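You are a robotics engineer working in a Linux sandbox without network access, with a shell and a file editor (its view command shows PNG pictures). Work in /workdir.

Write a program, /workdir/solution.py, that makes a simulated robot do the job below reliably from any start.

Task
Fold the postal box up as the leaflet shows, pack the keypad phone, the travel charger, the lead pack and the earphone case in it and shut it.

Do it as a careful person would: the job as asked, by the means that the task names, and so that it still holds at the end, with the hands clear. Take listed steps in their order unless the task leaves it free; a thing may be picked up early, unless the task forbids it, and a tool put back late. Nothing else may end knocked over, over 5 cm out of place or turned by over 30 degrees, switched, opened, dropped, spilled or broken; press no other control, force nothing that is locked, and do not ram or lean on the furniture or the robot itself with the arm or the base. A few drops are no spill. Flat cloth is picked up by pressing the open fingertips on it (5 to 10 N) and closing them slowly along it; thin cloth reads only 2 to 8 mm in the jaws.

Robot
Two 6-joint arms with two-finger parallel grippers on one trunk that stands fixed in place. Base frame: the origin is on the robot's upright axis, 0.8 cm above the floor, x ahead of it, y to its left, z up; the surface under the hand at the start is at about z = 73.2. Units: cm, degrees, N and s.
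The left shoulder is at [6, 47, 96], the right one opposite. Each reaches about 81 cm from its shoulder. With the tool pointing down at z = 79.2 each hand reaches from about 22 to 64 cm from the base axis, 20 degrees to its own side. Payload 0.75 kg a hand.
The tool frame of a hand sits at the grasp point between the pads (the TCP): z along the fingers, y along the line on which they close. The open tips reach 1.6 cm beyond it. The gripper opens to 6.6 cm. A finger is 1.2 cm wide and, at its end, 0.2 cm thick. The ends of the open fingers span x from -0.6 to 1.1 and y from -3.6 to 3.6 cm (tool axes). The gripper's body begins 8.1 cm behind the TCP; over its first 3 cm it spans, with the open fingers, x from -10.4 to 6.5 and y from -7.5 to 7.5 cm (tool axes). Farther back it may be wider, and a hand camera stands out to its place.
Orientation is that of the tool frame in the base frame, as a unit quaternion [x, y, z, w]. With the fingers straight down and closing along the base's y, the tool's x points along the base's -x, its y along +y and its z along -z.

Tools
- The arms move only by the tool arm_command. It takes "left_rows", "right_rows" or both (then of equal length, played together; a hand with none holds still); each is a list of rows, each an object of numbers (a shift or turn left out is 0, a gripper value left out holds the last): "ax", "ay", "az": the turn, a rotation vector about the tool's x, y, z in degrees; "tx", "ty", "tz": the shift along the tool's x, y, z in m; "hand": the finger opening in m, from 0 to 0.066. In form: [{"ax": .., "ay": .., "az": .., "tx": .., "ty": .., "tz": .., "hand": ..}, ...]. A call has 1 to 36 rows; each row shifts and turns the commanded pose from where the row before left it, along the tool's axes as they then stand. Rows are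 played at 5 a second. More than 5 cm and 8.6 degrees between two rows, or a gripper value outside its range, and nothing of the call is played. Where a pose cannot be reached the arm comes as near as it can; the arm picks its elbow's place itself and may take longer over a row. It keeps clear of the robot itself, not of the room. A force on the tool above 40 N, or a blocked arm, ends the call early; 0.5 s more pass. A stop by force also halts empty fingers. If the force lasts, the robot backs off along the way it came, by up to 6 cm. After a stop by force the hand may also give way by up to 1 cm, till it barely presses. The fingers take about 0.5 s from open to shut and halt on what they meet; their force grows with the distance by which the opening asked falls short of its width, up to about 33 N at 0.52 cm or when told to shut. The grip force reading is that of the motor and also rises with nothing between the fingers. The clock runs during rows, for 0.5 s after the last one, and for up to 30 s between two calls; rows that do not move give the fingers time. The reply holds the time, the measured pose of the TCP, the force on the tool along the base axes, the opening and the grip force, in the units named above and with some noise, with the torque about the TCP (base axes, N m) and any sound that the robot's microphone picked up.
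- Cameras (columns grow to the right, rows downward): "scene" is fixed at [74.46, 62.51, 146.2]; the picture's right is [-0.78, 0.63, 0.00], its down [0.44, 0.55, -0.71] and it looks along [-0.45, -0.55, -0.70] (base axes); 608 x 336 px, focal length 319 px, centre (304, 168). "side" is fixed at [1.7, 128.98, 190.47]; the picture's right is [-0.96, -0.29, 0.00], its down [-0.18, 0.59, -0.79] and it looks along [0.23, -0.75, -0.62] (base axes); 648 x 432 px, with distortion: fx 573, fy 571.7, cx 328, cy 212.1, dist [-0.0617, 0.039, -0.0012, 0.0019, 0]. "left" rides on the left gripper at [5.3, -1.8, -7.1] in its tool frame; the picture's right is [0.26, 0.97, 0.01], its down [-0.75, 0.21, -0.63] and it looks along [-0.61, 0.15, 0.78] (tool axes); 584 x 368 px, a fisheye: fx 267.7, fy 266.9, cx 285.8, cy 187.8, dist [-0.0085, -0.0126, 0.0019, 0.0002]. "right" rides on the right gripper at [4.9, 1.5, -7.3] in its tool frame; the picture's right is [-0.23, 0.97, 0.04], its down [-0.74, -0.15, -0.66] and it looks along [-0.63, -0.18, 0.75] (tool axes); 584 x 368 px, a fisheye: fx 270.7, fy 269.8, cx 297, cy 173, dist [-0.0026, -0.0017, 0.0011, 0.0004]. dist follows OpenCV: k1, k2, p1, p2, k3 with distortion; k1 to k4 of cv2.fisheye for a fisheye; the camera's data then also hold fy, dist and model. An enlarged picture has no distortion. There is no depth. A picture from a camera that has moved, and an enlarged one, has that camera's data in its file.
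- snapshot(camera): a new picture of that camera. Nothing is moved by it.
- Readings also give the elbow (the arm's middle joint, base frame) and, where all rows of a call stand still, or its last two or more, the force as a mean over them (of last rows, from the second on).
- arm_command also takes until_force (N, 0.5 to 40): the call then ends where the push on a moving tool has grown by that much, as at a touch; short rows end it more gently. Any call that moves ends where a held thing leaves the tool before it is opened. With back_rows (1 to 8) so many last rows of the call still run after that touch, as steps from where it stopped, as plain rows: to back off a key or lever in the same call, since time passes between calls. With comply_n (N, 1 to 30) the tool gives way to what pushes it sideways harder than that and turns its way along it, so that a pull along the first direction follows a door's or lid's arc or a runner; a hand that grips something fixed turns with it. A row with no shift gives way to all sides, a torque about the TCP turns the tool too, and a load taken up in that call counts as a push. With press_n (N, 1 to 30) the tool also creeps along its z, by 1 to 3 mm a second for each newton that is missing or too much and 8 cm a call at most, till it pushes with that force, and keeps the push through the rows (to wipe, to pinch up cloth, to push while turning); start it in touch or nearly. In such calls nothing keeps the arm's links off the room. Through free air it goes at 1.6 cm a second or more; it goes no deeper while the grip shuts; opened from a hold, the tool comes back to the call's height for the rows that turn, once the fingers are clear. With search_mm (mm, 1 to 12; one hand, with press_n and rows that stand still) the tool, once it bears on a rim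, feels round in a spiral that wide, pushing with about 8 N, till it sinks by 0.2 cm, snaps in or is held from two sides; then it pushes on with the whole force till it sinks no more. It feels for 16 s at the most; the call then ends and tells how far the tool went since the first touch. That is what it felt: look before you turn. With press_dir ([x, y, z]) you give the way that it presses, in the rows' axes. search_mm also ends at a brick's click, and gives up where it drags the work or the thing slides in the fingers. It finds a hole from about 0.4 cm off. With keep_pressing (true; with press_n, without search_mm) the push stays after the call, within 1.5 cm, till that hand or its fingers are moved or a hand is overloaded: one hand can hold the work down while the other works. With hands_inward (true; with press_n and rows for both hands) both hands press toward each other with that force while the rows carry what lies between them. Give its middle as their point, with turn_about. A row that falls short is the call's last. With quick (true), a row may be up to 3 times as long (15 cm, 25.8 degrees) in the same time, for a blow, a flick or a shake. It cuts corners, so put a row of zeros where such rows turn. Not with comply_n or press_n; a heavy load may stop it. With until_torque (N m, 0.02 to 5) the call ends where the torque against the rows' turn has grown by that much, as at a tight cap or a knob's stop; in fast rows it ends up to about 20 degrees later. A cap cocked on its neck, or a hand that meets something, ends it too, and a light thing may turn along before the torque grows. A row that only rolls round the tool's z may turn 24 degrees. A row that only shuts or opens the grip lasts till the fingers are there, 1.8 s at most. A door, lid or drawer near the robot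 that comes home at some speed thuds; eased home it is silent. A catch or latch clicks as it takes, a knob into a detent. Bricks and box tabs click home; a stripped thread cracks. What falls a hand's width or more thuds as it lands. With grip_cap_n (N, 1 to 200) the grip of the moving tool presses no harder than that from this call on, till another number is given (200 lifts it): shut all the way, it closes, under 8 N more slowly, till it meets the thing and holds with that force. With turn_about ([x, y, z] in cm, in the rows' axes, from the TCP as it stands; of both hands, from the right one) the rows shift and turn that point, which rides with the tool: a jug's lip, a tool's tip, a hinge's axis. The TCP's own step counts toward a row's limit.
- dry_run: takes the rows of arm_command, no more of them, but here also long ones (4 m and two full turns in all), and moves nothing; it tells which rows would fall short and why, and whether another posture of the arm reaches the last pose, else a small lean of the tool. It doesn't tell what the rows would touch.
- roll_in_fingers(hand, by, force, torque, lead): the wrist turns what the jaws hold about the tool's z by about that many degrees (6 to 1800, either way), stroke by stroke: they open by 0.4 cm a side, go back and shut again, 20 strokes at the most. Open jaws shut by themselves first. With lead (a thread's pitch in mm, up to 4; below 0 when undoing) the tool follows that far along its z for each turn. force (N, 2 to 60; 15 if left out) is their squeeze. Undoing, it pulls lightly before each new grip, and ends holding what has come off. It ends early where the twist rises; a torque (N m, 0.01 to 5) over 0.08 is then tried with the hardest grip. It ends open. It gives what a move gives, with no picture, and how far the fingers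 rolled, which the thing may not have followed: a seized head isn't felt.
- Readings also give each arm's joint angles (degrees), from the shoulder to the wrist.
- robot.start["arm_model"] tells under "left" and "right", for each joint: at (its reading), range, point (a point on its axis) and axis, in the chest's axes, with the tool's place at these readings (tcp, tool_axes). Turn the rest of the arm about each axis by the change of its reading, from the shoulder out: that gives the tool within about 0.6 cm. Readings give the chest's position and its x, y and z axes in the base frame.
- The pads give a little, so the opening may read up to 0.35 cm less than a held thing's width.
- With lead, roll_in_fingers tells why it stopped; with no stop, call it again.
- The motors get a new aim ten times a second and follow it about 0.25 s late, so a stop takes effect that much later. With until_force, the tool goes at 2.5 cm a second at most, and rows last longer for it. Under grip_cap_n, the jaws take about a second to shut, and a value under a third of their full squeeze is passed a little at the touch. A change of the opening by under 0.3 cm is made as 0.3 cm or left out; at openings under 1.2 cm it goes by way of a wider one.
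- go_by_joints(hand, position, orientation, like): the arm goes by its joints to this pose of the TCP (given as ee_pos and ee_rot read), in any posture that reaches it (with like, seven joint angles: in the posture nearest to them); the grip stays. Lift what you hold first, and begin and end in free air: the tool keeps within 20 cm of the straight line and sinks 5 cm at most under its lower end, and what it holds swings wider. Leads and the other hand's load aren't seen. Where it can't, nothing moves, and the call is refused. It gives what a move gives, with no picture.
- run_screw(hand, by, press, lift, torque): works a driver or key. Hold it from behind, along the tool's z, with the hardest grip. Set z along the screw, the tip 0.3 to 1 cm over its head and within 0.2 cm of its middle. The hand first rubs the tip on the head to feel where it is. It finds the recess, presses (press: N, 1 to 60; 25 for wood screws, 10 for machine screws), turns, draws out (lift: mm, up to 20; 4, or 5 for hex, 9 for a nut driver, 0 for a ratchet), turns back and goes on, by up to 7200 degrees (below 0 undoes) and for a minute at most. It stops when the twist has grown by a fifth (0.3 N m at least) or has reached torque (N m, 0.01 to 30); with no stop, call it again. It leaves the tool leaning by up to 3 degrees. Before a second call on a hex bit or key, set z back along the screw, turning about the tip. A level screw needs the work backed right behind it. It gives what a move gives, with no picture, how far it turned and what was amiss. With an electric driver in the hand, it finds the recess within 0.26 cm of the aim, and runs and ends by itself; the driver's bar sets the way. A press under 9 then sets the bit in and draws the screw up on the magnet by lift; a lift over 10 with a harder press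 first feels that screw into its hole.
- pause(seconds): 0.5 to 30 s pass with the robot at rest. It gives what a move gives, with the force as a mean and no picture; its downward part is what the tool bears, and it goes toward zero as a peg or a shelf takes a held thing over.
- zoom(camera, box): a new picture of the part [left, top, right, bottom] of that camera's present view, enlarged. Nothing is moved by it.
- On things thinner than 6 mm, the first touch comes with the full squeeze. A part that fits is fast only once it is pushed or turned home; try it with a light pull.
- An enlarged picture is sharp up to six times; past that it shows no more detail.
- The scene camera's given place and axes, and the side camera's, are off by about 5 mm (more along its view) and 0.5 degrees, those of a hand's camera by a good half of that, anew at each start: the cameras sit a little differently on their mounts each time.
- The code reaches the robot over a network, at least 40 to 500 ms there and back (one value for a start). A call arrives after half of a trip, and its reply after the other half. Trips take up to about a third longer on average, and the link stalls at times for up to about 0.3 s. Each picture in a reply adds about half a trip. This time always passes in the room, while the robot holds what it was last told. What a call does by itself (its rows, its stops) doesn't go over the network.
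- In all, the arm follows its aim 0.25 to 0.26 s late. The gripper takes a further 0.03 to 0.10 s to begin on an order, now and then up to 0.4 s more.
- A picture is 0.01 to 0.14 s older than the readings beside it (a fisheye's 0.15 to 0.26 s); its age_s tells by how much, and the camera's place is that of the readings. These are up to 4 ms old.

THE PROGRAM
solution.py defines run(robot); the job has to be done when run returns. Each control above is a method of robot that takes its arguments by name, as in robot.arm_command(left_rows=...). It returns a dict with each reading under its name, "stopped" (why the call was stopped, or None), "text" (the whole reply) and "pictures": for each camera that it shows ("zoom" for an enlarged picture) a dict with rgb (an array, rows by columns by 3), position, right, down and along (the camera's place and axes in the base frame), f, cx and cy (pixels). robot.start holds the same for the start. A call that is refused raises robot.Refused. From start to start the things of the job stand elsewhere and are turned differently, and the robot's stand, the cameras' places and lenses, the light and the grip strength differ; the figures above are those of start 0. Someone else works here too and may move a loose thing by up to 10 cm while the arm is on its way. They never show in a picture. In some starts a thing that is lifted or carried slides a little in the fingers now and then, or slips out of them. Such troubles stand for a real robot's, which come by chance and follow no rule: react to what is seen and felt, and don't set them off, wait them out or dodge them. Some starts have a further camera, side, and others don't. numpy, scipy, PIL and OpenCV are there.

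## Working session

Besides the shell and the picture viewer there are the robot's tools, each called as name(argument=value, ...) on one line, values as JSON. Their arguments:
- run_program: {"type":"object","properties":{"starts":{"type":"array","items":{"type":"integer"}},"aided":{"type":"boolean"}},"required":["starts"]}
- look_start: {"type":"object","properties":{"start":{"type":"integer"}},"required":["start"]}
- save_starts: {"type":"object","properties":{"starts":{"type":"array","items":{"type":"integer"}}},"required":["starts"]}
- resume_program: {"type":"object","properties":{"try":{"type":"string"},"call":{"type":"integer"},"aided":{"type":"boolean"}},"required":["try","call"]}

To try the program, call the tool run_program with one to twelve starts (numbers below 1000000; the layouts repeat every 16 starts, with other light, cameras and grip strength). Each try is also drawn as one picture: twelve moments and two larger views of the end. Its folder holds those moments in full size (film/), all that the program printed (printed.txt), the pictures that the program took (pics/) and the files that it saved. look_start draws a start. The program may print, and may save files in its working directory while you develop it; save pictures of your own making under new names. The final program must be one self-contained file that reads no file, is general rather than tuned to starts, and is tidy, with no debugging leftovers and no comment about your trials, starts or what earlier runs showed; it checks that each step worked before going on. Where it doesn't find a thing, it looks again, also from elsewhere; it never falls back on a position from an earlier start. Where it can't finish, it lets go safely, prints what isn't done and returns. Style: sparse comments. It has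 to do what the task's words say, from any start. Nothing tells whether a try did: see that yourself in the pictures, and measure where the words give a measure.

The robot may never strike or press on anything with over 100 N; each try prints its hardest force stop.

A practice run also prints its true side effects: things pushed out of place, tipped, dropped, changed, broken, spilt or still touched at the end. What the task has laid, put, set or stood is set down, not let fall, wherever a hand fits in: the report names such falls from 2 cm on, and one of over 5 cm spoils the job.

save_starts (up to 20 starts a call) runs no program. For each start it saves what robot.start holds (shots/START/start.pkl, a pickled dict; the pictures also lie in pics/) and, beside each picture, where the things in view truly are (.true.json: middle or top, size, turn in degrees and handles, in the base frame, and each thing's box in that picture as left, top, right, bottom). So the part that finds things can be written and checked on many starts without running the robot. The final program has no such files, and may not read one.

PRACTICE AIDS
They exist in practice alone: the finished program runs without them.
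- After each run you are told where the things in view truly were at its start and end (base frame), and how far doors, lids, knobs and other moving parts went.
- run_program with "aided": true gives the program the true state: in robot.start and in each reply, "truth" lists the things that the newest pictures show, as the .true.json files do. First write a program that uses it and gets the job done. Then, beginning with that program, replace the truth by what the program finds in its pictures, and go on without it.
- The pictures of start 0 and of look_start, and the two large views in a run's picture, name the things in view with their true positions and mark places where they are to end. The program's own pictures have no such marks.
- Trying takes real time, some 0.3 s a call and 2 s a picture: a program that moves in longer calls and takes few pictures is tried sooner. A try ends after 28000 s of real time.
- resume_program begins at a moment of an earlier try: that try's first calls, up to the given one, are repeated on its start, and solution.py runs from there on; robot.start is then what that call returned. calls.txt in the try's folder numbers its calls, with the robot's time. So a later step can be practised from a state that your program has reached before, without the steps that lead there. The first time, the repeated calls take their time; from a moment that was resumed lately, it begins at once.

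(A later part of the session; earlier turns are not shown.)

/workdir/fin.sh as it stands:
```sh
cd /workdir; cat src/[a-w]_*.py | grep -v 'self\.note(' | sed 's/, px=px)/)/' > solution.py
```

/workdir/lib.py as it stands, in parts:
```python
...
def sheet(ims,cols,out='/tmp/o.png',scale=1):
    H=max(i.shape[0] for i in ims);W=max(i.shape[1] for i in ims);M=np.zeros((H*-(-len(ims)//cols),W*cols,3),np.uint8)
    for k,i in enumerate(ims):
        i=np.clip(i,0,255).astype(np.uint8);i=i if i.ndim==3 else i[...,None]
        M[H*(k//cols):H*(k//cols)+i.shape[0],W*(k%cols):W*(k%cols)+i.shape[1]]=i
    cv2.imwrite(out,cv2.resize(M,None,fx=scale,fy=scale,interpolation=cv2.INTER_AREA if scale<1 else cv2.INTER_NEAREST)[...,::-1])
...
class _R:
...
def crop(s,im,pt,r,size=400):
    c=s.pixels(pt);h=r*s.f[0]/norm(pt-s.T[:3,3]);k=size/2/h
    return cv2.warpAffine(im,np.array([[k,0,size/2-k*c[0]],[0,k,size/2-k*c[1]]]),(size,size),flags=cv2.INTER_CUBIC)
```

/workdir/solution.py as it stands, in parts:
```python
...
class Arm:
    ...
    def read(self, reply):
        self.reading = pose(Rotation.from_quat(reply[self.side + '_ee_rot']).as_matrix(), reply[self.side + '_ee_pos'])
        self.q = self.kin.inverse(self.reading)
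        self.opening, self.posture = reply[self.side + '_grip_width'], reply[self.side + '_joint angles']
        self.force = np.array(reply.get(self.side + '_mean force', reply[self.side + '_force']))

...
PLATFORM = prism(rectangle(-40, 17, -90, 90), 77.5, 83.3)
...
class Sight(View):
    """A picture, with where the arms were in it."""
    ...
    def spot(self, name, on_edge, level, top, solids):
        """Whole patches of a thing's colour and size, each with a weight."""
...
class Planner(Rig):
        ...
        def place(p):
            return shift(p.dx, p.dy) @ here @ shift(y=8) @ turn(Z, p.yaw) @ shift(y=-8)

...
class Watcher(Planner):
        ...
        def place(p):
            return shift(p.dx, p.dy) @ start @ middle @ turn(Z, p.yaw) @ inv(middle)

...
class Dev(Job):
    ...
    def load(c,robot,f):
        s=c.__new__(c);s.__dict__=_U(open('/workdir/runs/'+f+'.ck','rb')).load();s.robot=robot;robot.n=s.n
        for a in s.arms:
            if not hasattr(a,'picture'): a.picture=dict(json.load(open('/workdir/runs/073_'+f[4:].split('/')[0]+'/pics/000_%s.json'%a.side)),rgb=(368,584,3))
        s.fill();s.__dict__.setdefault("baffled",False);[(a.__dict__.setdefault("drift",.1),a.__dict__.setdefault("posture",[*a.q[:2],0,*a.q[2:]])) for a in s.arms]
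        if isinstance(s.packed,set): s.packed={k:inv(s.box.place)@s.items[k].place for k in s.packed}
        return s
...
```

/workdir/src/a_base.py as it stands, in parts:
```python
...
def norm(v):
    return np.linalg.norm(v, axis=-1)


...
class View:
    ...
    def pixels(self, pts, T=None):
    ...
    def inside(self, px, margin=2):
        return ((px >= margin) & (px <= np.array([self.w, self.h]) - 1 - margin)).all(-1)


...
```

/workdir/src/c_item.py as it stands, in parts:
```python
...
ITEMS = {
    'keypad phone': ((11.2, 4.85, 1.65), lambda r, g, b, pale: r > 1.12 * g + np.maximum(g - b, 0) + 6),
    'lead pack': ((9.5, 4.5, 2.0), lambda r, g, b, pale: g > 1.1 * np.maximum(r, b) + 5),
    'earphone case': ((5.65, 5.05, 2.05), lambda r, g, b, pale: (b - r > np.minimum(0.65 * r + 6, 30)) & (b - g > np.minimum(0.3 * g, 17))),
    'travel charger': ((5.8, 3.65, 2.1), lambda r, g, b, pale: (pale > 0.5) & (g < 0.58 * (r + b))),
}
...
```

```bash
cd /workdir && cat runs/114_start130255/dev.txt; cat runs/114_start130221/dev.txt
```

```text
   cand keypad phone 6 left 1.8 [ 50.5 -38.8] [10.5  5.1  1.6]
   cand keypad phone 6 left 1.8 [ 50.5 -38.8] [10.5  5.1  1.6]
   cand keypad phone 8 left 0.6 [ 50.4 -38.3] [10.1  5.2  1.6]
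   cand keypad phone 8 left 0.6 [ 50.4 -38.3] [10.1  5.2  1.6]
   cand keypad phone 11 left 0.2 [ 50.4 -38.4] [10.3  4.8  1.6]
   cand keypad phone 11 left 0.2 [ 50.4 -38.4] [10.3  4.8  1.6]
found keypad phone True [ 50.5 -38.8]
   cand lead pack 9 left 4.8 [32.  31.8] [9.7 4.8 2. ]
   cand lead pack 9 left 4.8 [32.  31.8] [9.7 4.8 2. ]
   cand lead pack 16 right 1.7 [31.8 31.8] [10.1  4.7  2. ]
   cand lead pack 16 right 1.7 [31.8 31.8] [10.1  4.7  2. ]
   cand lead pack 19 right 1.2 [31.8 31.9] [10.   4.8  2. ]
   cand lead pack 19 right 1.2 [31.8 31.9] [10.   4.8  2. ]
   cand lead pack 24 scene 12.0 [31.8 31.4] [9.9 4.9 2. ]
   cand lead pack 24 scene 12.0 [31.8 31.4] [9.9 4.9 2. ]
   cand lead pack 26 left 53.1 [32.  31.5] [9.6 4.8 2. ]
   cand lead pack 26 left 53.1 [32.  31.5] [9.6 4.8 2. ]
found lead pack True [32.  31.5]
   cand earphone case 2 left 1.4 [43.  35.5] [4.6 4.4 2. ]
   cand earphone case 2 left 1.4 [43.  35.5] [4.6 4.4 2. ]
   cand earphone case 12 right 1.1 [42.8 35.7] [4.7 4.4 2. ]
   cand earphone case 12 right 1.1 [42.8 35.7] [4.7 4.4 2. ]
   cand earphone case 17 right 0.4 [43.  35.8] [4.3 4.3 2. ]
   cand earphone case 17 right 0.4 [43.  35.8] [4.3 4.3 2. ]
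   cand earphone case 24 scene 17.1 [42.7 35.1] [5.3 4.5 2. ]
   cand earphone case 24 scene 17.1 [42.7 35.1] [5.3 4.5 2. ]
   cand earphone case 26 left 31.4 [42.9 35.2] [5.4 4.6 2. ]
   cand earphone case 26 left 31.4 [42.9 35.2] [5.4 4.6 2. ]
found earphone case True [42.9 35.2]
   cand travel charger 9 left 1.1 [ 62.9 -39.5] [5.4 3.3 2.1]
   cand travel charger 14 right 1.2 [ 62.9 -39.4] [5.4 3.3 2.1]
   cand travel charger 21 right 1.0 [ 62.8 -39.4] [4.8 3.  2.1]
   cand travel charger 23 right 0.5 [ 63.  -39.4] [5.1 2.9 2.1]
   cand travel charger 24 scene 1.3 [ 62.5 -39.7] [4.5 3.2 2.1]
found travel charger True [ 62.5 -39.7]
  ZERO ('prism', 103, 'find_clutter')
survey 71 [-0.18  0.05  0.05]
DONE survey 71 t=141
fixture [76.         30.         74.51122682] [87.         53.         74.51122682]
fixture [ 83.         -58.          74.51122682] [ 98.         -41.          74.51122682]
   cand keypad phone 25 side 9.8 [32.4 32.5] [11.1  5.9  1.6]
   cand keypad phone 25 side 9.8 [32.4 32.5] [11.1  5.9  1.6]
found keypad phone True [32.4 32.5]
   cand lead pack 2 left 0.7 [44.5 29. ] [10.4  4.9  2. ]
   cand lead pack 2 left 0.7 [44.5 29. ] [10.4  4.9  2. ]
   cand lead pack 3 left 8.6 [44.2 28.8] [9.9 4.9 2. ]
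   cand lead pack 3 left 8.6 [44.2 28.8] [9.9 4.9 2. ]
   cand lead pack 21 right 0.6 [44.3 28.9] [9.8 4.8 2. ]
   cand lead pack 21 right 0.6 [44.3 28.9] [9.8 4.8 2. ]
   cand lead pack 24 scene 2.9 [44.1 28.5] [9.8 5.1 2. ]
   cand lead pack 24 scene 2.9 [44.1 28.5] [9.8 5.1 2. ]
   cand lead pack 25 side 18.1 [44.  28.6] [9.8 4.8 2. ]
   cand lead pack 25 side 18.1 [44.  28.6] [9.8 4.8 2. ]
   cand lead pack 26 left 23.9 [44.2 28.6] [9.9 4.9 2. ]
   cand lead pack 26 left 23.9 [44.2 28.6] [9.9 4.9 2. ]
found lead pack True [44.2 28.6]
   cand earphone case 5 left 0.6 [ 35.9 -41.8] [5.6 4.7 2. ]
   cand earphone case 5 left 0.6 [ 35.9 -41.8] [5.6 4.7 2. ]
   cand earphone case 10 left 0.7 [ 35.7 -42.1] [5.7 4.6 2. ]
   cand earphone case 10 left 0.7 [ 35.7 -42.1] [5.7 4.6 2. ]
   cand earphone case 11 left 1.1 [ 35.8 -42. ] [5.1 4.9 2. ]
   cand earphone case 11 left 1.1 [ 35.8 -42. ] [5.1 4.9 2. ]
   cand earphone case 12 right 15.5 [ 35.9 -41.8] [5.3 4.9 2. ]
   cand earphone case 12 right 15.5 [ 35.9 -41.8] [5.3 4.9 2. ]
   cand earphone case 13 right 2.8 [ 36.1 -41.9] [5.4 4.7 2. ]
   cand earphone case 13 right 2.8 [ 36.1 -41.9] [5.4 4.7 2. ]
   cand earphone case 14 right 1.0 [ 35.8 -41.8] [5.  4.6 2. ]
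   cand earphone case 14 right 1.0 [ 35.8 -41.8] [5.  4.6 2. ]
   cand earphone case 18 right 1.3 [ 36. -42.] [5.2 4.6 2. ]
   cand earphone case 18 right 1.3 [ 36. -42.] [5.2 4.6 2. ]
   cand earphone case 19 right 10.3 [ 36.  -41.8] [5.3 4.7 2. ]
   cand earphone case 19 right 10.3 [ 36.  -41.8] [5.3 4.7 2. ]
   cand earphone case 21 right 17.0 [ 35.5 -41.7] [5.2 4.4 2. ]
   cand earphone case 21 right 17.0 [ 35.5 -41.7] [5.2 4.4 2. ]
   cand earphone case 24 scene 1.0 [ 35.7 -41.6] [5.  4.1 2. ]
   cand earphone case 24 scene 1.0 [ 35.7 -41.6] [5.  4.1 2. ]
   cand earphone case 25 side 1.9 [ 35.5 -41.8] [5.4 4.4 2. ]
   cand earphone case 25 side 1.9 [ 35.5 -41.8] [5.4 4.4 2. ]
   cand earphone case 27 right 47.5 [ 36.  -41.6] [5.4 4.8 2. ]
   cand earphone case 27 right 47.5 [ 36.  -41.6] [5.4 4.8 2. ]
found earphone case True [ 36.  -41.6]
   cand travel charger 0 left 0.5 [ 53.4 -34. ] [5.3 3.5 2.1]
   cand travel charger 1 left 4.7 [ 53.9 -32.9] [6.4 3.2 2.1]
   cand travel charger 10 left 1.5 [ 53.6 -33.5] [5.7 3.6 2.1]
   cand travel charger 11 left 1.7 [ 53.7 -33.3] [6.1 3.6 2.1]
   cand travel charger 12 right 13.1 [ 53.9 -32.7] [6.9 3.6 2.1]
   cand travel charger 12 right 16.2 [ 53.9 -32.8] [6.6 3.4 2.1]
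   cand travel charger 13 right 1.7 [ 53.9 -33.1] [6.1 3.6 2.1]
   cand travel charger 13 right 1.2 [ 53.8 -33.3] [5.5 2.8 2.1]
   cand travel charger 15 right 0.1 [32.7 35.4] [5.4 3.2 2.1]
   cand travel charger 17 right 5.8 [ 54.1 -32.9] [5.1 3.1 2.1]
   cand travel charger 21 right 0.3 [32.7 34.7] [5.6 3.6 2.1]
   cand travel charger 25 side 3.0 [ 53.5 -33.2] [5.8 3.6 2.1]
   cand travel charger 27 right 13.2 [ 53.8 -32.8] [5.7 3.6 2.1]
   cand travel charger 27 right 13.2 [ 53.8 -32.8] [5.3 3.4 2.1]
found travel charger True [ 53.9 -32.8]
  ZERO ('prism', 103, 'find_clutter')
survey 70 [ 0.15 -0.15 -0.05]
DONE survey 70 t=137
fixture [ 68.         -71.          74.50715985] [ 80.         -53.          74.50715985]
fixture [75.         18.         74.50715985] [92.         40.         74.50715985]
```

```bash
cd /workdir && bash fin.sh && cmp solution.py old/solution_111.py && cat > /tmp/t1.py <<'E'
exec(open('/workdir/lib.py').read())
J=Dev.load(_R(),'114_start130255/end')
cams={c.side:c for c in J.stands+J.arms}
def psight(run,f):
    cam=f.split('_')[1][:-4];d='/workdir/runs/%s/pics/'%run
    j=d+f[:-4]+'.json'
    if not os.path.exists(j): j=d+'000_%s.json'%cam
    pic=dict(json.load(open(j)),rgb=cv2.imread(d+f)[...,::-1])
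    return Sight(pic,cams[cam],J.arms)
run='113_start130255'
fs=sorted((f for f in os.listdir('/workdir/runs/%s/pics'%run) if f.endswith('png') and 'zoom' not in f),key=lambda f:int(f.split('_')[0]))
for f in fs:
    n=int(f.split('_')[0])
    if n>1110: break
    if n>92 and n<989 and not ('scene' in f or 'side' in f or any(os.path.exists('/workdir/runs/%s/pics/%03d_side.png'%(run,n-k)) for k in (1,2))): continue
    s=psight(run,f)
    for tag,sol in (('fix',J.fixtures+[PLATFORM]),('nofix',J.fixtures[:1]+[PLATFORM])):
        r=s.spot('travel charger',False,J.table,J.top,sol)
        if r: print(f,tag,[(round(w,1),it.place[:2,3].round(1),it.size[:2].round(1)) for w,it in r])
E
python3 /tmp/t1.py; diff <(head -75 runs/113_start130255/calls.txt) <(head -75 runs/114_start130255/calls.txt) | head -20
```

```text
000_scene.png fix [(np.float64(1.2), array([ 62.5, -39.7]), array([4.4, 3.2]))]
000_scene.png nofix [(np.float64(1.2), array([ 62.5, -39.7]), array([4.4, 3.2]))]
001_scene.png fix [(np.float64(1.2), array([ 62.5, -39.7]), array([4.4, 3.2]))]
001_scene.png nofix [(np.float64(1.2), array([ 62.5, -39.7]), array([4.4, 3.2]))]
012_scene.png fix [(np.float64(1.3), array([ 62.5, -39.7]), array([4.5, 3.2]))]
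012_scene.png nofix [(np.float64(1.3), array([ 62.5, -39.7]), array([4.5, 3.2]))]
042_left.png fix [(np.float64(1.1), array([ 63.1, -39.4]), array([5.8, 3.4]))]
042_left.png nofix [(np.float64(1.1), array([ 63.1, -39.4]), array([5.8, 3.4]))]
058_right.png fix [(np.float64(1.2), array([ 62.9, -39.4]), array([5.5, 3.4]))]
058_right.png nofix [(np.float64(1.2), array([ 62.9, -39.4]), array([5.5, 3.4]))]
061_right.png fix [(np.float64(0.9), array([ 62.9, -39.4]), array([5. , 3.1]))]
061_right.png nofix [(np.float64(0.9), array([ 62.9, -39.4]), array([5. , 3.1]))]
078_right.png fix [(np.float64(1.1), array([ 62.9, -39.4]), array([4.9, 3.1]))]
078_right.png nofix [(np.float64(1.1), array([ 62.9, -39.4]), array([4.9, 3.1]))]
082_right.png fix [(np.float64(0.5), array([ 62.9, -39.4]), array([5.1, 2.8]))]
082_right.png nofix [(np.float64(0.5), array([ 62.9, -39.4]), array([5.1, 2.8]))]
085_scene.png fix [(np.float64(1.3), array([ 62.5, -39.7]), array([4.5, 3.2]))]
085_scene.png nofix [(np.float64(1.3), array([ 62.5, -39.7]), array([4.5, 3.2]))]
086_side.png nofix [(np.float64(5.7), array([83.4, 44.5]), array([5.6, 4.4]))]
089_scene.png fix [(np.float64(1.3), array([ 62.5, -39.7]), array([4.5, 3.2]))]
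089_scene.png nofix [(np.float64(1.3), array([ 62.5, -39.7]), array([4.5, 3.2]))]
184_scene.png fix [(np.float64(2.0), array([ 62.5, -39.5]), array([5. , 3.2]))]
184_scene.png nofix [(np.float64(2.0), array([ 62.5, -39.5]), array([5. , 3.2]))]
356_scene.png fix [(np.float64(2.0), array([ 62.5, -39.5]), array([5.1, 3.2]))]
356_scene.png nofix [(np.float64(2.0), array([ 62.5, -39.5]), array([5.1, 3.2]))]
412_scene.png fix [(np.float64(2.0), array([ 62.5, -39.5]), array([5. , 3.2]))]
412_scene.png nofix [(np.float64(2.0), array([ 62.5, -39.5]), array([5. , 3.2]))]
499_scene.png fix [(np.float64(2.0), array([ 62.5, -39.5]), array([5.1, 3.2]))]
499_scene.png nofix [(np.float64(2.0), array([ 62.5, -39.5]), array([5.1, 3.2]))]
620_scene.png fix [(np.float64(2.0), array([ 62.5, -39.5]), array([5.1, 3.2]))]
620_scene.png nofix [(np.float64(2.0), array([ 62.5, -39.5]), array([5.1, 3.2]))]
873_scene.png fix [(np.float64(2.0), array([ 62.5, -39.5]), array([5.1, 3.2]))]
873_scene.png nofix [(np.float64(2.0), array([ 62.5, -39.5]), array([5.1, 3.2]))]
934_scene.png fix [(np.float64(1.3), array([ 62.5, -39.7]), array([4.5, 3.2]))]
934_scene.png nofix [(np.float64(1.3), array([ 62.5, -39.7]), array([4.5, 3.2]))]
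937_right.png fix [(np.float64(47.9), array([50.4, -6.3]), array([4.6, 3.3])), (np.float64(6.4), array([ 62.7, -39.3]), array([5.4, 3.3]))]
937_right.png nofix [(np.float64(47.9), array([50.4, -6.3]), array([4.6, 3.3])), (np.float64(6.4), array([ 62.7, -39.3]), array([5.4, 3.3]))]
996_scene.png fix [(np.float64(1.3), array([ 62.5, -39.7]), array([4.5, 3.2]))]
996_scene.png nofix [(np.float64(1.3), array([ 62.5, -39.7]), array([4.5, 3.2]))]
1004_scene.png fix [(np.float64(2.0), array([ 62.5, -39.5]), array([5. , 3.2]))]
1004_scene.png nofix [(np.float64(2.0), array([ 62.5, -39.5]), array([5. , 3.2]))]
1005_side.png nofix [(np.float64(4.7), array([84.4, 45.1]), array([6.1, 4.6]))]
1010_scene.png fix [(np.float64(2.0), array([ 62.5, -39.5]), array([5. , 3.2]))]
1010_scene.png nofix [(np.float64(2.0), array([ 62.5, -39.5]), array([5. , 3.2]))]
1018_scene.png fix [(np.float64(1.3), array([ 62.5, -39.7]), array([4.5, 3.2]))]
1018_scene.png nofix [(np.float64(1.3), array([ 62.5, -39.7]), array([4.5, 3.2]))]
1023_right.png fix [(np.float64(9.0), array([37.2,  3.5]), array([4.4, 3.3]))]
1023_right.png nofix [(np.float64(9.0), array([37.2,  3.5]), array([4.4, 3.3]))]
1026_scene.png fix [(np.float64(1.3), array([ 62.5, -39.7]), array([4.5, 3.2]))]
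1026_scene.png nofix [(np.float64(1.3), array([ 62.5, -39.7]), array([4.5, 3.2]))]
1029_right.png fix [(np.float64(9.0), array([37.2,  3.5]), array([4.4, 3.3]))]
1029_right.png nofix [(np.float64(9.0), array([37.2,  3.5]), array([4.4, 3.3]))]
1034_scene.png fix [(np.float64(2.0), array([ 62.5, -39.5]), array([5. , 3.2]))]
1034_scene.png nofix [(np.float64(2.0), array([ 62.5, -39.5]), array([5. , 3.2]))]
1037_right.png fix [(np.float64(13.4), array([37.2,  3.6]), array([4.9, 3.3]))]
1037_right.png nofix [(np.float64(13.4), array([37.2,  3.6]), array([4.9, 3.3]))]
1042_scene.png fix [(np.float64(2.0), array([ 62.6, -39.4]), array([5. , 3.2]))]
1042_scene.png nofix [(np.float64(2.0), array([ 62.6, -39.4]), array([5. , 3.2]))]
1050_scene.png fix [(np.float64(1.3), array([ 62.5, -39.7]), array([4.4, 3.2]))]
1050_scene.png nofix [(np.float64(1.3), array([ 62.5, -39.7]), array([4.4, 3.2]))]
1058_scene.png fix [(np.float64(2.0), array([ 62.5, -39.5]), array([5.1, 3.2]))]
1058_scene.png nofix [(np.float64(2.0), array([ 62.5, -39.5]), array([5.1, 3.2]))]
1066_scene.png fix [(np.float64(1.3), array([ 62.5, -39.7]), array([4.5, 3.2]))]
1066_scene.png nofix [(np.float64(1.3), array([ 62.5, -39.7]), array([4.5, 3.2]))]
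1071_right.png fix [(np.float64(17.5), array([ 62.8, -38.9]), array([6.1, 3.1]))]
1071_right.png nofix [(np.float64(17.5), array([ 62.8, -38.9]), array([6.1, 3.1]))]
1074_scene.png fix [(np.float64(2.0), array([ 62.5, -39.5]), array([5. , 3.2]))]
1074_scene.png nofix [(np.float64(2.0), array([ 62.5, -39.5]), array([5. , 3.2]))]
1091_scene.png fix [(np.float64(1.3), array([ 62.5, -39.7]), array([4.5, 3.2]))]
1091_scene.png nofix [(np.float64(1.3), array([ 62.5, -39.7]), array([4.5, 3.2]))]
1099_scene.png fix [(np.float64(1.3), array([ 62.5, -39.7]), array([4.5, 3.2]))]
1099_scene.png nofix [(np.float64(1.3), array([ 62.5, -39.7]), array([4.5, 3.2]))]
1107_scene.png fix [(np.float64(2.0), array([ 62.5, -39.5]), array([5.1, 3.2]))]
1107_scene.png nofix [(np.float64(2.0), array([ 62.5, -39.5]), array([5.1, 3.2]))]
5,75c5,71
< 5 4.0 s zoom
< 6 4.4 s zoom
< 7 6.7 s arm_command
< 8 9.1 s arm_command
< 9 9.4 s zoom
< 10 9.8 s zoom
< 11 10.2 s snapshot
< 12 10.6 s snapshot
< 13 11.0 s snapshot
< 14 11.4 s snapshot
< 15 19.0 s arm_command
< 16 19.3 s snapshot
< 17 22.4 s arm_command
< 18 22.6 s snapshot
< 19 25.6 s arm_command
< 20 25.8 s snapshot
< 21 28.7 s arm_command
< 22 28.9 s snapshot
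< 23 32.6 s arm_command
```

```bash
cd /workdir && cat src/a_base.py src/h_watch.py
```

```text
import re
from collections import namedtuple
from contextlib import suppress
from itertools import product
from types import SimpleNamespace

import cv2
import numpy as np
from scipy.spatial.transform import Rotation

X, Y, Z = np.eye(3)
SIDES = ('left', 'right')
DOWN = np.diag([-1.0, 1, -1])


def vec(*parts):
    return np.stack(np.broadcast_arrays(*parts), -1).astype(float)


def norm(v):
    return np.linalg.norm(v, axis=-1)


def unit(v):
    return v / (norm(v)[..., None] + 1e-12)


def rot(axis, deg):
    x, y, z = axis
    K = np.array([[0, -z, y], [z, 0, -x], [-y, x, 0]], float)
    a = np.radians(deg)[..., None, None]
    return np.eye(3) + np.sin(a) * K + (1 - np.cos(a)) * (K @ K)


def rotvec(R):
    return Rotation.from_matrix(R).as_rotvec()


def pose(R=np.eye(3), p=(0, 0, 0)):
    T = np.zeros(np.broadcast_shapes(np.shape(R)[:-2], np.shape(p)[:-1]) + (4, 4))
    T[..., :3, :3], T[..., :3, 3], T[..., 3, 3] = R, p, 1
    return T


def shift(x=0, y=0, z=0):
    return pose(p=vec(x, y, z))


def turn(axis, deg):
    return pose(rot(axis, deg))


def twist(v):
    return pose(Rotation.from_rotvec(np.array(v[..., 3:6])).as_matrix(), v[..., :3])


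def inv(T):
    R = T[..., :3, :3].swapaxes(-1, -2)
    return pose(R, -(R @ T[..., :3, 3:])[..., 0])


def apply(T, pts):
    pts = np.asarray(pts, float)
    return pts @ T[..., :3, :3].swapaxes(-1, -2) + (T[..., None, :3, 3] if pts.ndim > 1 else T[..., :3, 3])


def blend(A, B, t):
    part = cv2.Rodrigues(t * rotvec(A[:3, :3].T @ B[:3, :3]))[0]
    return pose(A[:3, :3] @ part, A[:3, 3] + t * (B[:3, 3] - A[:3, 3]))


def gap(A, B):
    return norm(B[:3, 3] - A[:3, 3]), np.degrees(norm(rotvec(A[:3, :3].T @ B[:3, :3])))


def heading(T):
    return np.degrees(np.arctan2(T[..., 1, 0], T[..., 0, 0]))


def sin(deg):
    return np.sin(np.radians(deg))


def cos(deg):
    return np.cos(np.radians(deg))


def short_of(value, least):
    return np.maximum(least - value, 0)


def block(xs, ys, zs):
    return np.array([(x, y, z) for x in xs for y in ys for z in zs], float)


def rectangle(x0, x1, y0, y1):
    return np.array([(x0, y0), (x1, y0), (x1, y1), (x0, y1)], float)


def prism(outline, low, high):
    """A convex solid as its bounding planes, from an anticlockwise outline."""
    along = np.roll(outline, -1, 0) - outline
    out = unit(vec(along[:, 1], -along[:, 0], 0))
    planes = [[*n, -n[:2] @ p] for n, p in zip(out, outline)] + [[0, 0, 1, -high], [0, 0, -1, low]]
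    return np.array(planes + planes[-1:] * (10 - len(planes)))


def distance(solids, pts):
    if not len(solids):
        return np.full(pts.shape[:-1], 99.0)
    planes = np.asarray(solids, np.float32).swapaxes(0, 1)
    flat = np.ones((4, pts[..., 0].size), np.float32)
    flat[:3] = pts.reshape(-1, 3).T
    return (planes.reshape(-1, 4) @ flat).reshape(10, len(solids), -1).max(0).min(0).reshape(pts.shape[:-1])


def blocked(solids, eye, rays, far):
    """Whether rays from a point run into a solid within their lengths."""
    planes = np.asarray(solids, np.float32).swapaxes(0, 1)
    rate = planes[..., :3] @ rays.T.astype(np.float32) + np.float32(1e-9)
    at = -(planes @ np.float32([*eye, 1]))[..., None] / rate
    return (np.where(rate < 0, at, 0).max(0) < np.where(rate > 0, at, far).min(0).clip(None, far)).any(0)


def clumps(pts, cell):
    """The hulls of the groups that points on a plane form."""
    if not len(pts):
        return []
    cells = tuple(np.int32((pts - pts.min(0)) / cell).T)
    grid = np.zeros(np.max(cells, 1) + 1, np.uint8)
    grid[cells] = 1
    count, labels = cv2.connectedComponents(cv2.dilate(grid, np.ones((2, 2), np.uint8)))
    return [cv2.convexHull(np.float32(pts[labels[cells] == label]))[:, 0] for label in range(1, count)]


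def spaced_on(outline, count):
    ring = np.vstack([outline, outline[:1]])
    way = np.r_[0, np.cumsum(norm(np.diff(ring, axis=0)))]
    return vec(*(np.interp(np.arange(count) / count, way / way[-1], column) for column in ring.T))


def enclosing(outline, z):
    """The smallest rectangle round an outline: its place, length and width."""
    middle, sides, angle = cv2.minAreaRect(outline)
    return shift(*middle, z) @ turn(Z, angle + 90 * (sides[1] > sides[0])), max(sides), min(sides)


class Failed(Exception):
    pass


class View:
    """A picture with its camera's lens and pose."""

    def __init__(self, pic):
        self.rgb = np.ascontiguousarray(pic['rgb'])
        self.h, self.w = self.rgb.shape[:2]
        axes = np.array([pic['right'], pic['down'], pic['along']], float).T
        self.T = pose(Rotation.from_matrix(axes).as_matrix(), pic['position'])
        self.f = np.array([pic['f'], pic.get('fy', pic['f'])], float)
        self.c = np.array([pic['cx'], pic['cy']], float) - 0.5
        self.model = pic.get('model')
        self.dist = np.array(pic.get('dist', np.zeros(5)), float)

    def pixels(self, pts, T=None):
        q = apply(inv(self.T if T is None else T), pts)
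        k = self.dist
        if self.model == 'fisheye':
            r = np.hypot(q[..., 0], q[..., 1]) + 1e-9
            a = np.minimum(np.arctan2(r, q[..., 2]), 1.6)
            s = a * a
            m = q[..., :2] * (a * (1 + s * (k[0] + s * (k[1] + s * (k[2] + s * k[3])))) / r)[..., None]
        else:
            m = q[..., :2] / np.maximum(q[..., 2:], 1e-3)
            x, y = np.clip(m[..., 0], -1.2, 1.2), np.clip(m[..., 1], -1.2, 1.2)
            s = x * x + y * y
            m = m * (1 + s * (k[0] + s * (k[1] + s * k[4])))[..., None] + np.stack(
                [2 * k[2] * x * y + k[3] * (s + 2 * x * x), k[2] * (s + 2 * y * y) + 2 * k[3] * x * y], -1)
        return m * self.f + self.c

    def rays(self, px, T=None):
        m = (np.asarray(px, float) - self.c) / self.f
        k = self.dist
        if self.model == 'fisheye':
            r = np.linalg.norm(m, axis=-1) + 1e-9
            a = r.copy()
            for _ in range(8):
                s = np.minimum(a * a, 2.5)
                a = r / (1 + s * (k[0] + s * (k[1] + s * (k[2] + s * k[3]))))
            d = np.concatenate([m * (np.sin(a) / r)[..., None], np.cos(a)[..., None]], -1)
        else:
            m = cv2.undistortPoints(m.reshape(-1, 1, 2), np.eye(3), k).reshape(m.shape)
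            d = np.concatenate([m, np.ones_like(m[..., :1])], -1)
            d /= np.linalg.norm(d, axis=-1, keepdims=True)
        return d @ (self.T if T is None else T)[:3, :3].T

    def on_plane(self, px, z):
        d = self.rays(px)
        return self.T[:3, 3] + d * ((z - self.T[2, 3]) / np.minimum(d[..., 2:], -1e-3))

    def inside(self, px, margin=2):
        return ((px >= margin) & (px <= np.array([self.w, self.h]) - 1 - margin)).all(-1)


def sample(image, px):
    grid = np.float32(px).reshape(len(px), -1, 2)
    return cv2.remap(image, grid, None, cv2.INTER_LINEAR).reshape(px.shape[:-1] + image.shape[2:])


class Watcher(Planner):
    """Finds the box in the pictures and keeps track of it."""

    JITTER = np.repeat((0.04, 0.0008), 3)
    LID_FACE = block(np.linspace(-9, 9, 12), np.linspace(RIM_Y + 1.7, FLAP_Y - 1.7, 9), [0])

    def __init__(self, robot):
        super().__init__(robot)
        self.stands = [Stand(robot.start, name) for name in robot.start['pictures'] if name not in SIDES]

    def snap(self, camera):
        return Sight(self.robot.snapshot(camera=camera.side)['pictures'][camera.side], camera, self.arms)

    def enlarge(self, stand, pts):
        view = stand.view
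        px = view.pixels(pts, stand.camera_pose(None, stand.errors))
        low = np.clip(px.min(0) - 10, 0, (view.w - 60, view.h - 40))
        high = np.clip(px.max(0) + 10, low + (60, 40), (view.w, view.h))
        reply = self.robot.zoom(camera=stand.side, box=[int(v) for v in (*low, *high)])
        return Sight(reply['pictures']['zoom'], stand, self.arms)

    def matches(self, sights, reach, *more):
        others = [PLATFORM] + self.fixtures + self.things()
        return [match for match in (sight.edges(self.box, others, reach, *more) for sight in sights) if match]

    def guesses(self, sights, far, yaws):
        """For each range of turns, the place where the box covers the most card."""
        start, pts = self.box.place, carried(stacked(self.box.panels())[FACES.panel], FACES.point)
        masks, middle = [sight.softened(sight.card, 0.6, start[:3, 3]) for sight in sights], shift(*pts.mean(0)[:2])

        def place(p):
            return shift(p.dx, p.dy) @ start @ middle @ turn(Z, p.yaw) @ inv(middle)

        def cost(p):
            return -100 * sum(sample(mask, sight.pixels(apply(place(p), pts))).mean(1) for sight, mask in zip(sights, masks))

        return [place(self.search(cost, dict(dx=(-far, 0, far), dy=(-far, 0, far), yaw=yaw), 18, 30)) for yaw in yaws]

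    def fit(self, sights, spreads, reaches, chosen=slice(None)):
        """Adjusts the box's place, creases and cameras, each within its spread, till the edges lie on those seen."""
        box = self.box
        spreads = {**spreads, **dict.fromkeys(sights, self.JITTER)}
        state = {'place': np.r_[box.place[:3, 3], heading(box.place)], **box.angles, **dict.fromkeys(sights, np.zeros(6)),
                 **{camera: camera.errors for camera in self.arms + self.stands}}
        ends = np.cumsum([np.size(spread) for spread in spreads.values()])
        slots = {key: np.arange(end - np.size(spread), end).reshape(np.shape(spread)) for (key, spread), end in zip(spreads.items(), ends)}
        x = np.zeros(ends[-1])
        for camera in set(self.arms + self.stands) & set(spreads):
            x[slots[camera]], state[camera] = camera.errors / spreads[camera], 0

        def value(key, x):
            return state[key] + x[..., slots[key]] * spreads[key] if key in slots else state[key]

        def place(x):
            return pose(rot(Z, value('place', x)[..., 3]), value('place', x)[..., :3])

        def misses(match, x):
            sight = match.sight
            eye = sight.camera.camera_pose(sight.q, value(sight.camera, x)) @ twist(value(sight, x))
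            frames = (inv(eye) @ place(x))[..., None, :, :] @ stacked(panel_poses({name: value(name, x) for name in PANELS}))
            return (carried(frames[:, match.panel], match.point) * match.plane).sum(-1) * match.found / match.blur

        for reach in reaches:
            parts = []
            for match in self.matches(sights, reach, None, chosen):
                used = np.hstack([slots[key] for key in ('place', *PANELS, match.sight, match.sight.camera) if key in slots])
                miss = misses(match, np.vstack([x, x + 0.002 * np.eye(len(x))[used]]))
                parts.append((used, x[used], miss[0], (miss[1:] - miss[0]) / 0.002))
            for loose in (4, 2, 1, 1):
                known, pull = np.eye(len(x)), x.copy()
                for used, then, miss, slope in parts:
                    miss = miss + (x[used] - then) @ slope
                    weighted = slope * 0.3 / (1 + (miss / loose / 2) ** 2) ** 2
                    known[np.ix_(used, used)] += weighted @ slope.T
                    pull[used] += weighted @ miss
                x = x - np.linalg.solve(known, pull)
            box.place = place(x)
            box.angles = {name: float(value(name, x)) for name in PANELS}
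            for sight in sights:
                sight.camera.errors = value(sight.camera, x)
                sight.T = sight.camera.camera_pose(sight.q, sight.camera.errors) @ twist(value(sight, x))
        doubt = np.sqrt(np.diag(np.linalg.inv(known)))
        return {key: doubt[slot] * spreads[key] for key, slot in slots.items()}

    def agreement(self, sights, chosen=slice(None)):
        return np.concatenate([np.zeros(10)] + [match.found for match in self.matches(sights, 0.25, None, chosen)]).mean()

    def follow(self, sights, chosen, far=12):
        """Finds the box's place by the chosen edges, also where it has been moved."""
        def attempt(place):
            self.box.place = place
            self.fit(sights, {'place': np.array([2, 2, 0.001, 5])}, (1.6, 1.6, 1, 0.6, 0.4), chosen)
            return self.agreement(sights, chosen), self.box.place

        tried = [attempt(self.box.place)]
        if tried[0][0] < 0.55:
            tried += [attempt(place) for place in self.guesses(sights, far, [(yaw - 12, yaw, yaw + 12) for yaw in range(-2 * far, 2 * far + 1, 24)])]
        self.box.place = max(tried, key=lambda entry: entry[0] + 0.08 * (entry is tried[0]))[1]
        self.bring_along()

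    def bring_along(self):
        for name, slot in self.packed.items():
            self.items[name].place = self.box.place @ slot

    def surprises(self, sights, bent=None):
        """How many points in view look like card on the packed things, or unlike it on the lid."""
        def count(pts, solids, card):
            return sum((sight.sees(pts, solids) & ((sample(sight.card, sight.pixels(pts)) > 0.3) == card)).sum() for sight in sights)

        hiding, tops = self.fixtures + [PLATFORM], [spaced_on(self.items[name].corners(-1.3), 8) for name in self.packed]
        holes = count(apply(self.box.place @ self.box.panels(bent)['lid'], self.LID_FACE), hiding, False)
        return holes + (count(np.vstack(tops), hiding + self.box.solids(bent, self.box.place), True) if tops else 0)

    def merit(self, sights, reach, bent=None):
        return sum((match.found - match.due).sum() for match in self.matches(sights, reach, bent)) - 2 * self.surprises(sights, bent)

    def sway(self, by):
        return [Loose([name], self.box.angles[name] - by, self.box.angles[name] + by) for name in ('back', 'lid')]

    def scan(self, sights, loose):
        """Tries the loose creases through their ranges."""
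        def bent(angles):
            return {name: angle for group, angle in zip(loose, angles) for name in group.names}

        reach = 0.9 if 'lid' in loose[-1].names else 0.4
        grid = product(*(np.arange(group.low, group.high + 1, 7.0) for group in loose))
        rough = sorted(grid, key=lambda angles: -self.merit(sights, reach, bent(angles)))
        fine = [np.add(near, step) for near in rough[:4] for step in product((-2.3, 0, 2.3), repeat=len(loose))]
        self.box.angles.update(bent(max(fine, key=lambda angles: self.merit(sights, 0.3, bent(angles)))))

    def measure(self, sights, loose):
        """Brings the box up to date; tells whether the loose panels were seen well."""
        def attempt(guess):
            box.place, box.angles = place, {**angles, **guess}
            self.follow(sights, ~moved)
            if loose or angles['back'] > 15 and self.agreement(sights) < 0.6:
                self.scan(sights, loose or self.sway(7))
            kept = {name: angle for name, angle in box.angles.items() if angle and name not in halfway}
            spreads = {'place': np.array([1, 1, 0.001, 3]), **dict.fromkeys(kept, 3.0), **dict.fromkeys(halfway, 8.0)}
            doubt = self.fit(sights, spreads, (0.5, 0.35, 0.25))
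            box.angles.update(kept)
            return self.merit(sights, 0.3), box.place, box.angles, doubt

        box, place, angles = self.box, self.box.place, self.box.angles
        halfway = {name: (group.low + group.high) / 2 for group in loose for name in group.names}
        moved = np.array([bool(lineage(name) & set(halfway)) for name in PANELS])[EDGES.panel]
        tried = [attempt({})]
        if 'lid' in halfway and self.agreement(sights) < 0.75:
            tried += [attempt(box.angles), attempt(halfway)]
        _, box.place, box.angles, doubt = max(tried, key=lambda entry: entry[0])
        self.bring_along()
        return self.agreement(sights) > 0.55 and (not loose or doubt[loose[0].names[0]] < 2.5 and self.agreement(sights, moved) > 0.5)
```

```bash
cd /workdir && cat > /tmp/t2.py <<'E'
exec(open('/workdir/lib.py').read())
J=Dev.load(_R(),'114_start130221/end')
cams={c.side:c for c in J.stands+J.arms}
def psight(run,f):
    cam=f.split('_')[1][:-4];d='/workdir/runs/%s/pics/'%run
    j=d+f[:-4]+'.json'
    if not os.path.exists(j): j=d+'000_%s.json'%cam
    pic=dict(json.load(open(j)),rgb=cv2.imread(d+f)[...,::-1])
    return Sight(pic,cams[cam],J.arms)
run='113_start130221'
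fs=sorted((f for f in os.listdir('/workdir/runs/%s/pics'%run) if f.endswith('left.png')),key=lambda f:int(f.split('_')[0]))
P=np.array([32.9,32.8,75.2]);ims=[]
for f in fs:
    s=psight(run,f)
    px=s.pixels(P)
    if norm(s.T[:3,3]-P)>33 or not s.inside(px,40) or s.open[int(px[1]),int(px[0])]<1: continue
    r=s.spot('keypad phone',False,J.table,J.top,J.fixtures+[PLATFORM])
    print(f,[(round(w,1),it.place[:2,3].round(1),it.size[:2].round(1)) for w,it in r][:1])
    m=ITEMS['keypad phone'][1](*cv2.split(s.colour),s.pale)
    a=crop(s,np.clip(s.colour,0,255).astype(np.uint8),P,9,200);b=crop(s,np.uint8(m*200+55*s.open),P,9,200)
    cv2.putText(a,f[:-9]+(' ok' if r else ''),(3,14),0,.5,(255,255,0))
    ims+=[np.hstack([a,np.dstack([b]*3)])]
sheet(ims[:28],4)
E
python3 /tmp/t2.py
```

```text
014_left.png []
087_left.png []
154_left.png []
167_left.png []
612_left.png []
761_left.png []
798_left.png []
808_left.png []
813_left.png []
816_left.png []
819_left.png []
824_left.png []
827_left.png []
830_left.png []
835_left.png []
838_left.png []
841_left.png []
844_left.png []
871_left.png []
880_left.png []
885_left.png []
888_left.png []
891_left.png []
894_left.png []
897_left.png []
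900_left.png []
903_left.png []
908_left.png []
911_left.png []
916_left.png []
919_left.png []
930_left.png []
933_left.png []
936_left.png []
939_left.png []
943_left.png []
946_left.png []
949_left.png []
952_left.png []
957_left.png []
960_left.png []
963_left.png []
966_left.png []
969_left.png []
972_left.png []
975_left.png []
978_left.png []
981_left.png []
986_left.png []
990_left.png []
993_left.png []
1007_left.png []
1010_left.png []
1013_left.png []
1016_left.png []
1018_left.png []
1021_left.png []
1024_left.png []
1027_left.png []
1030_left.png []
1033_left.png []
1036_left.png []
1039_left.png []
1042_left.png []
1045_left.png []
1050_left.png []
1053_left.png []
1056_left.png []
1059_left.png []
1062_left.png []
1065_left.png []
1068_left.png []
1073_left.png []
1076_left.png []
1079_left.png [(np.float64(68.1), array([33.2, 32.6]), array([10.9,  4.7]))]
1084_left.png []
1089_left.png []
1092_left.png []
1101_left.png []
1106_left.png []
1109_left.png []
1112_left.png []
1117_left.png []
1120_left.png []
1123_left.png []
1127_left.png []
1157_left.png []
1210_left.png []
1245_left.png []
1255_left.png []
1270_left.png []
1330_left.png []
```

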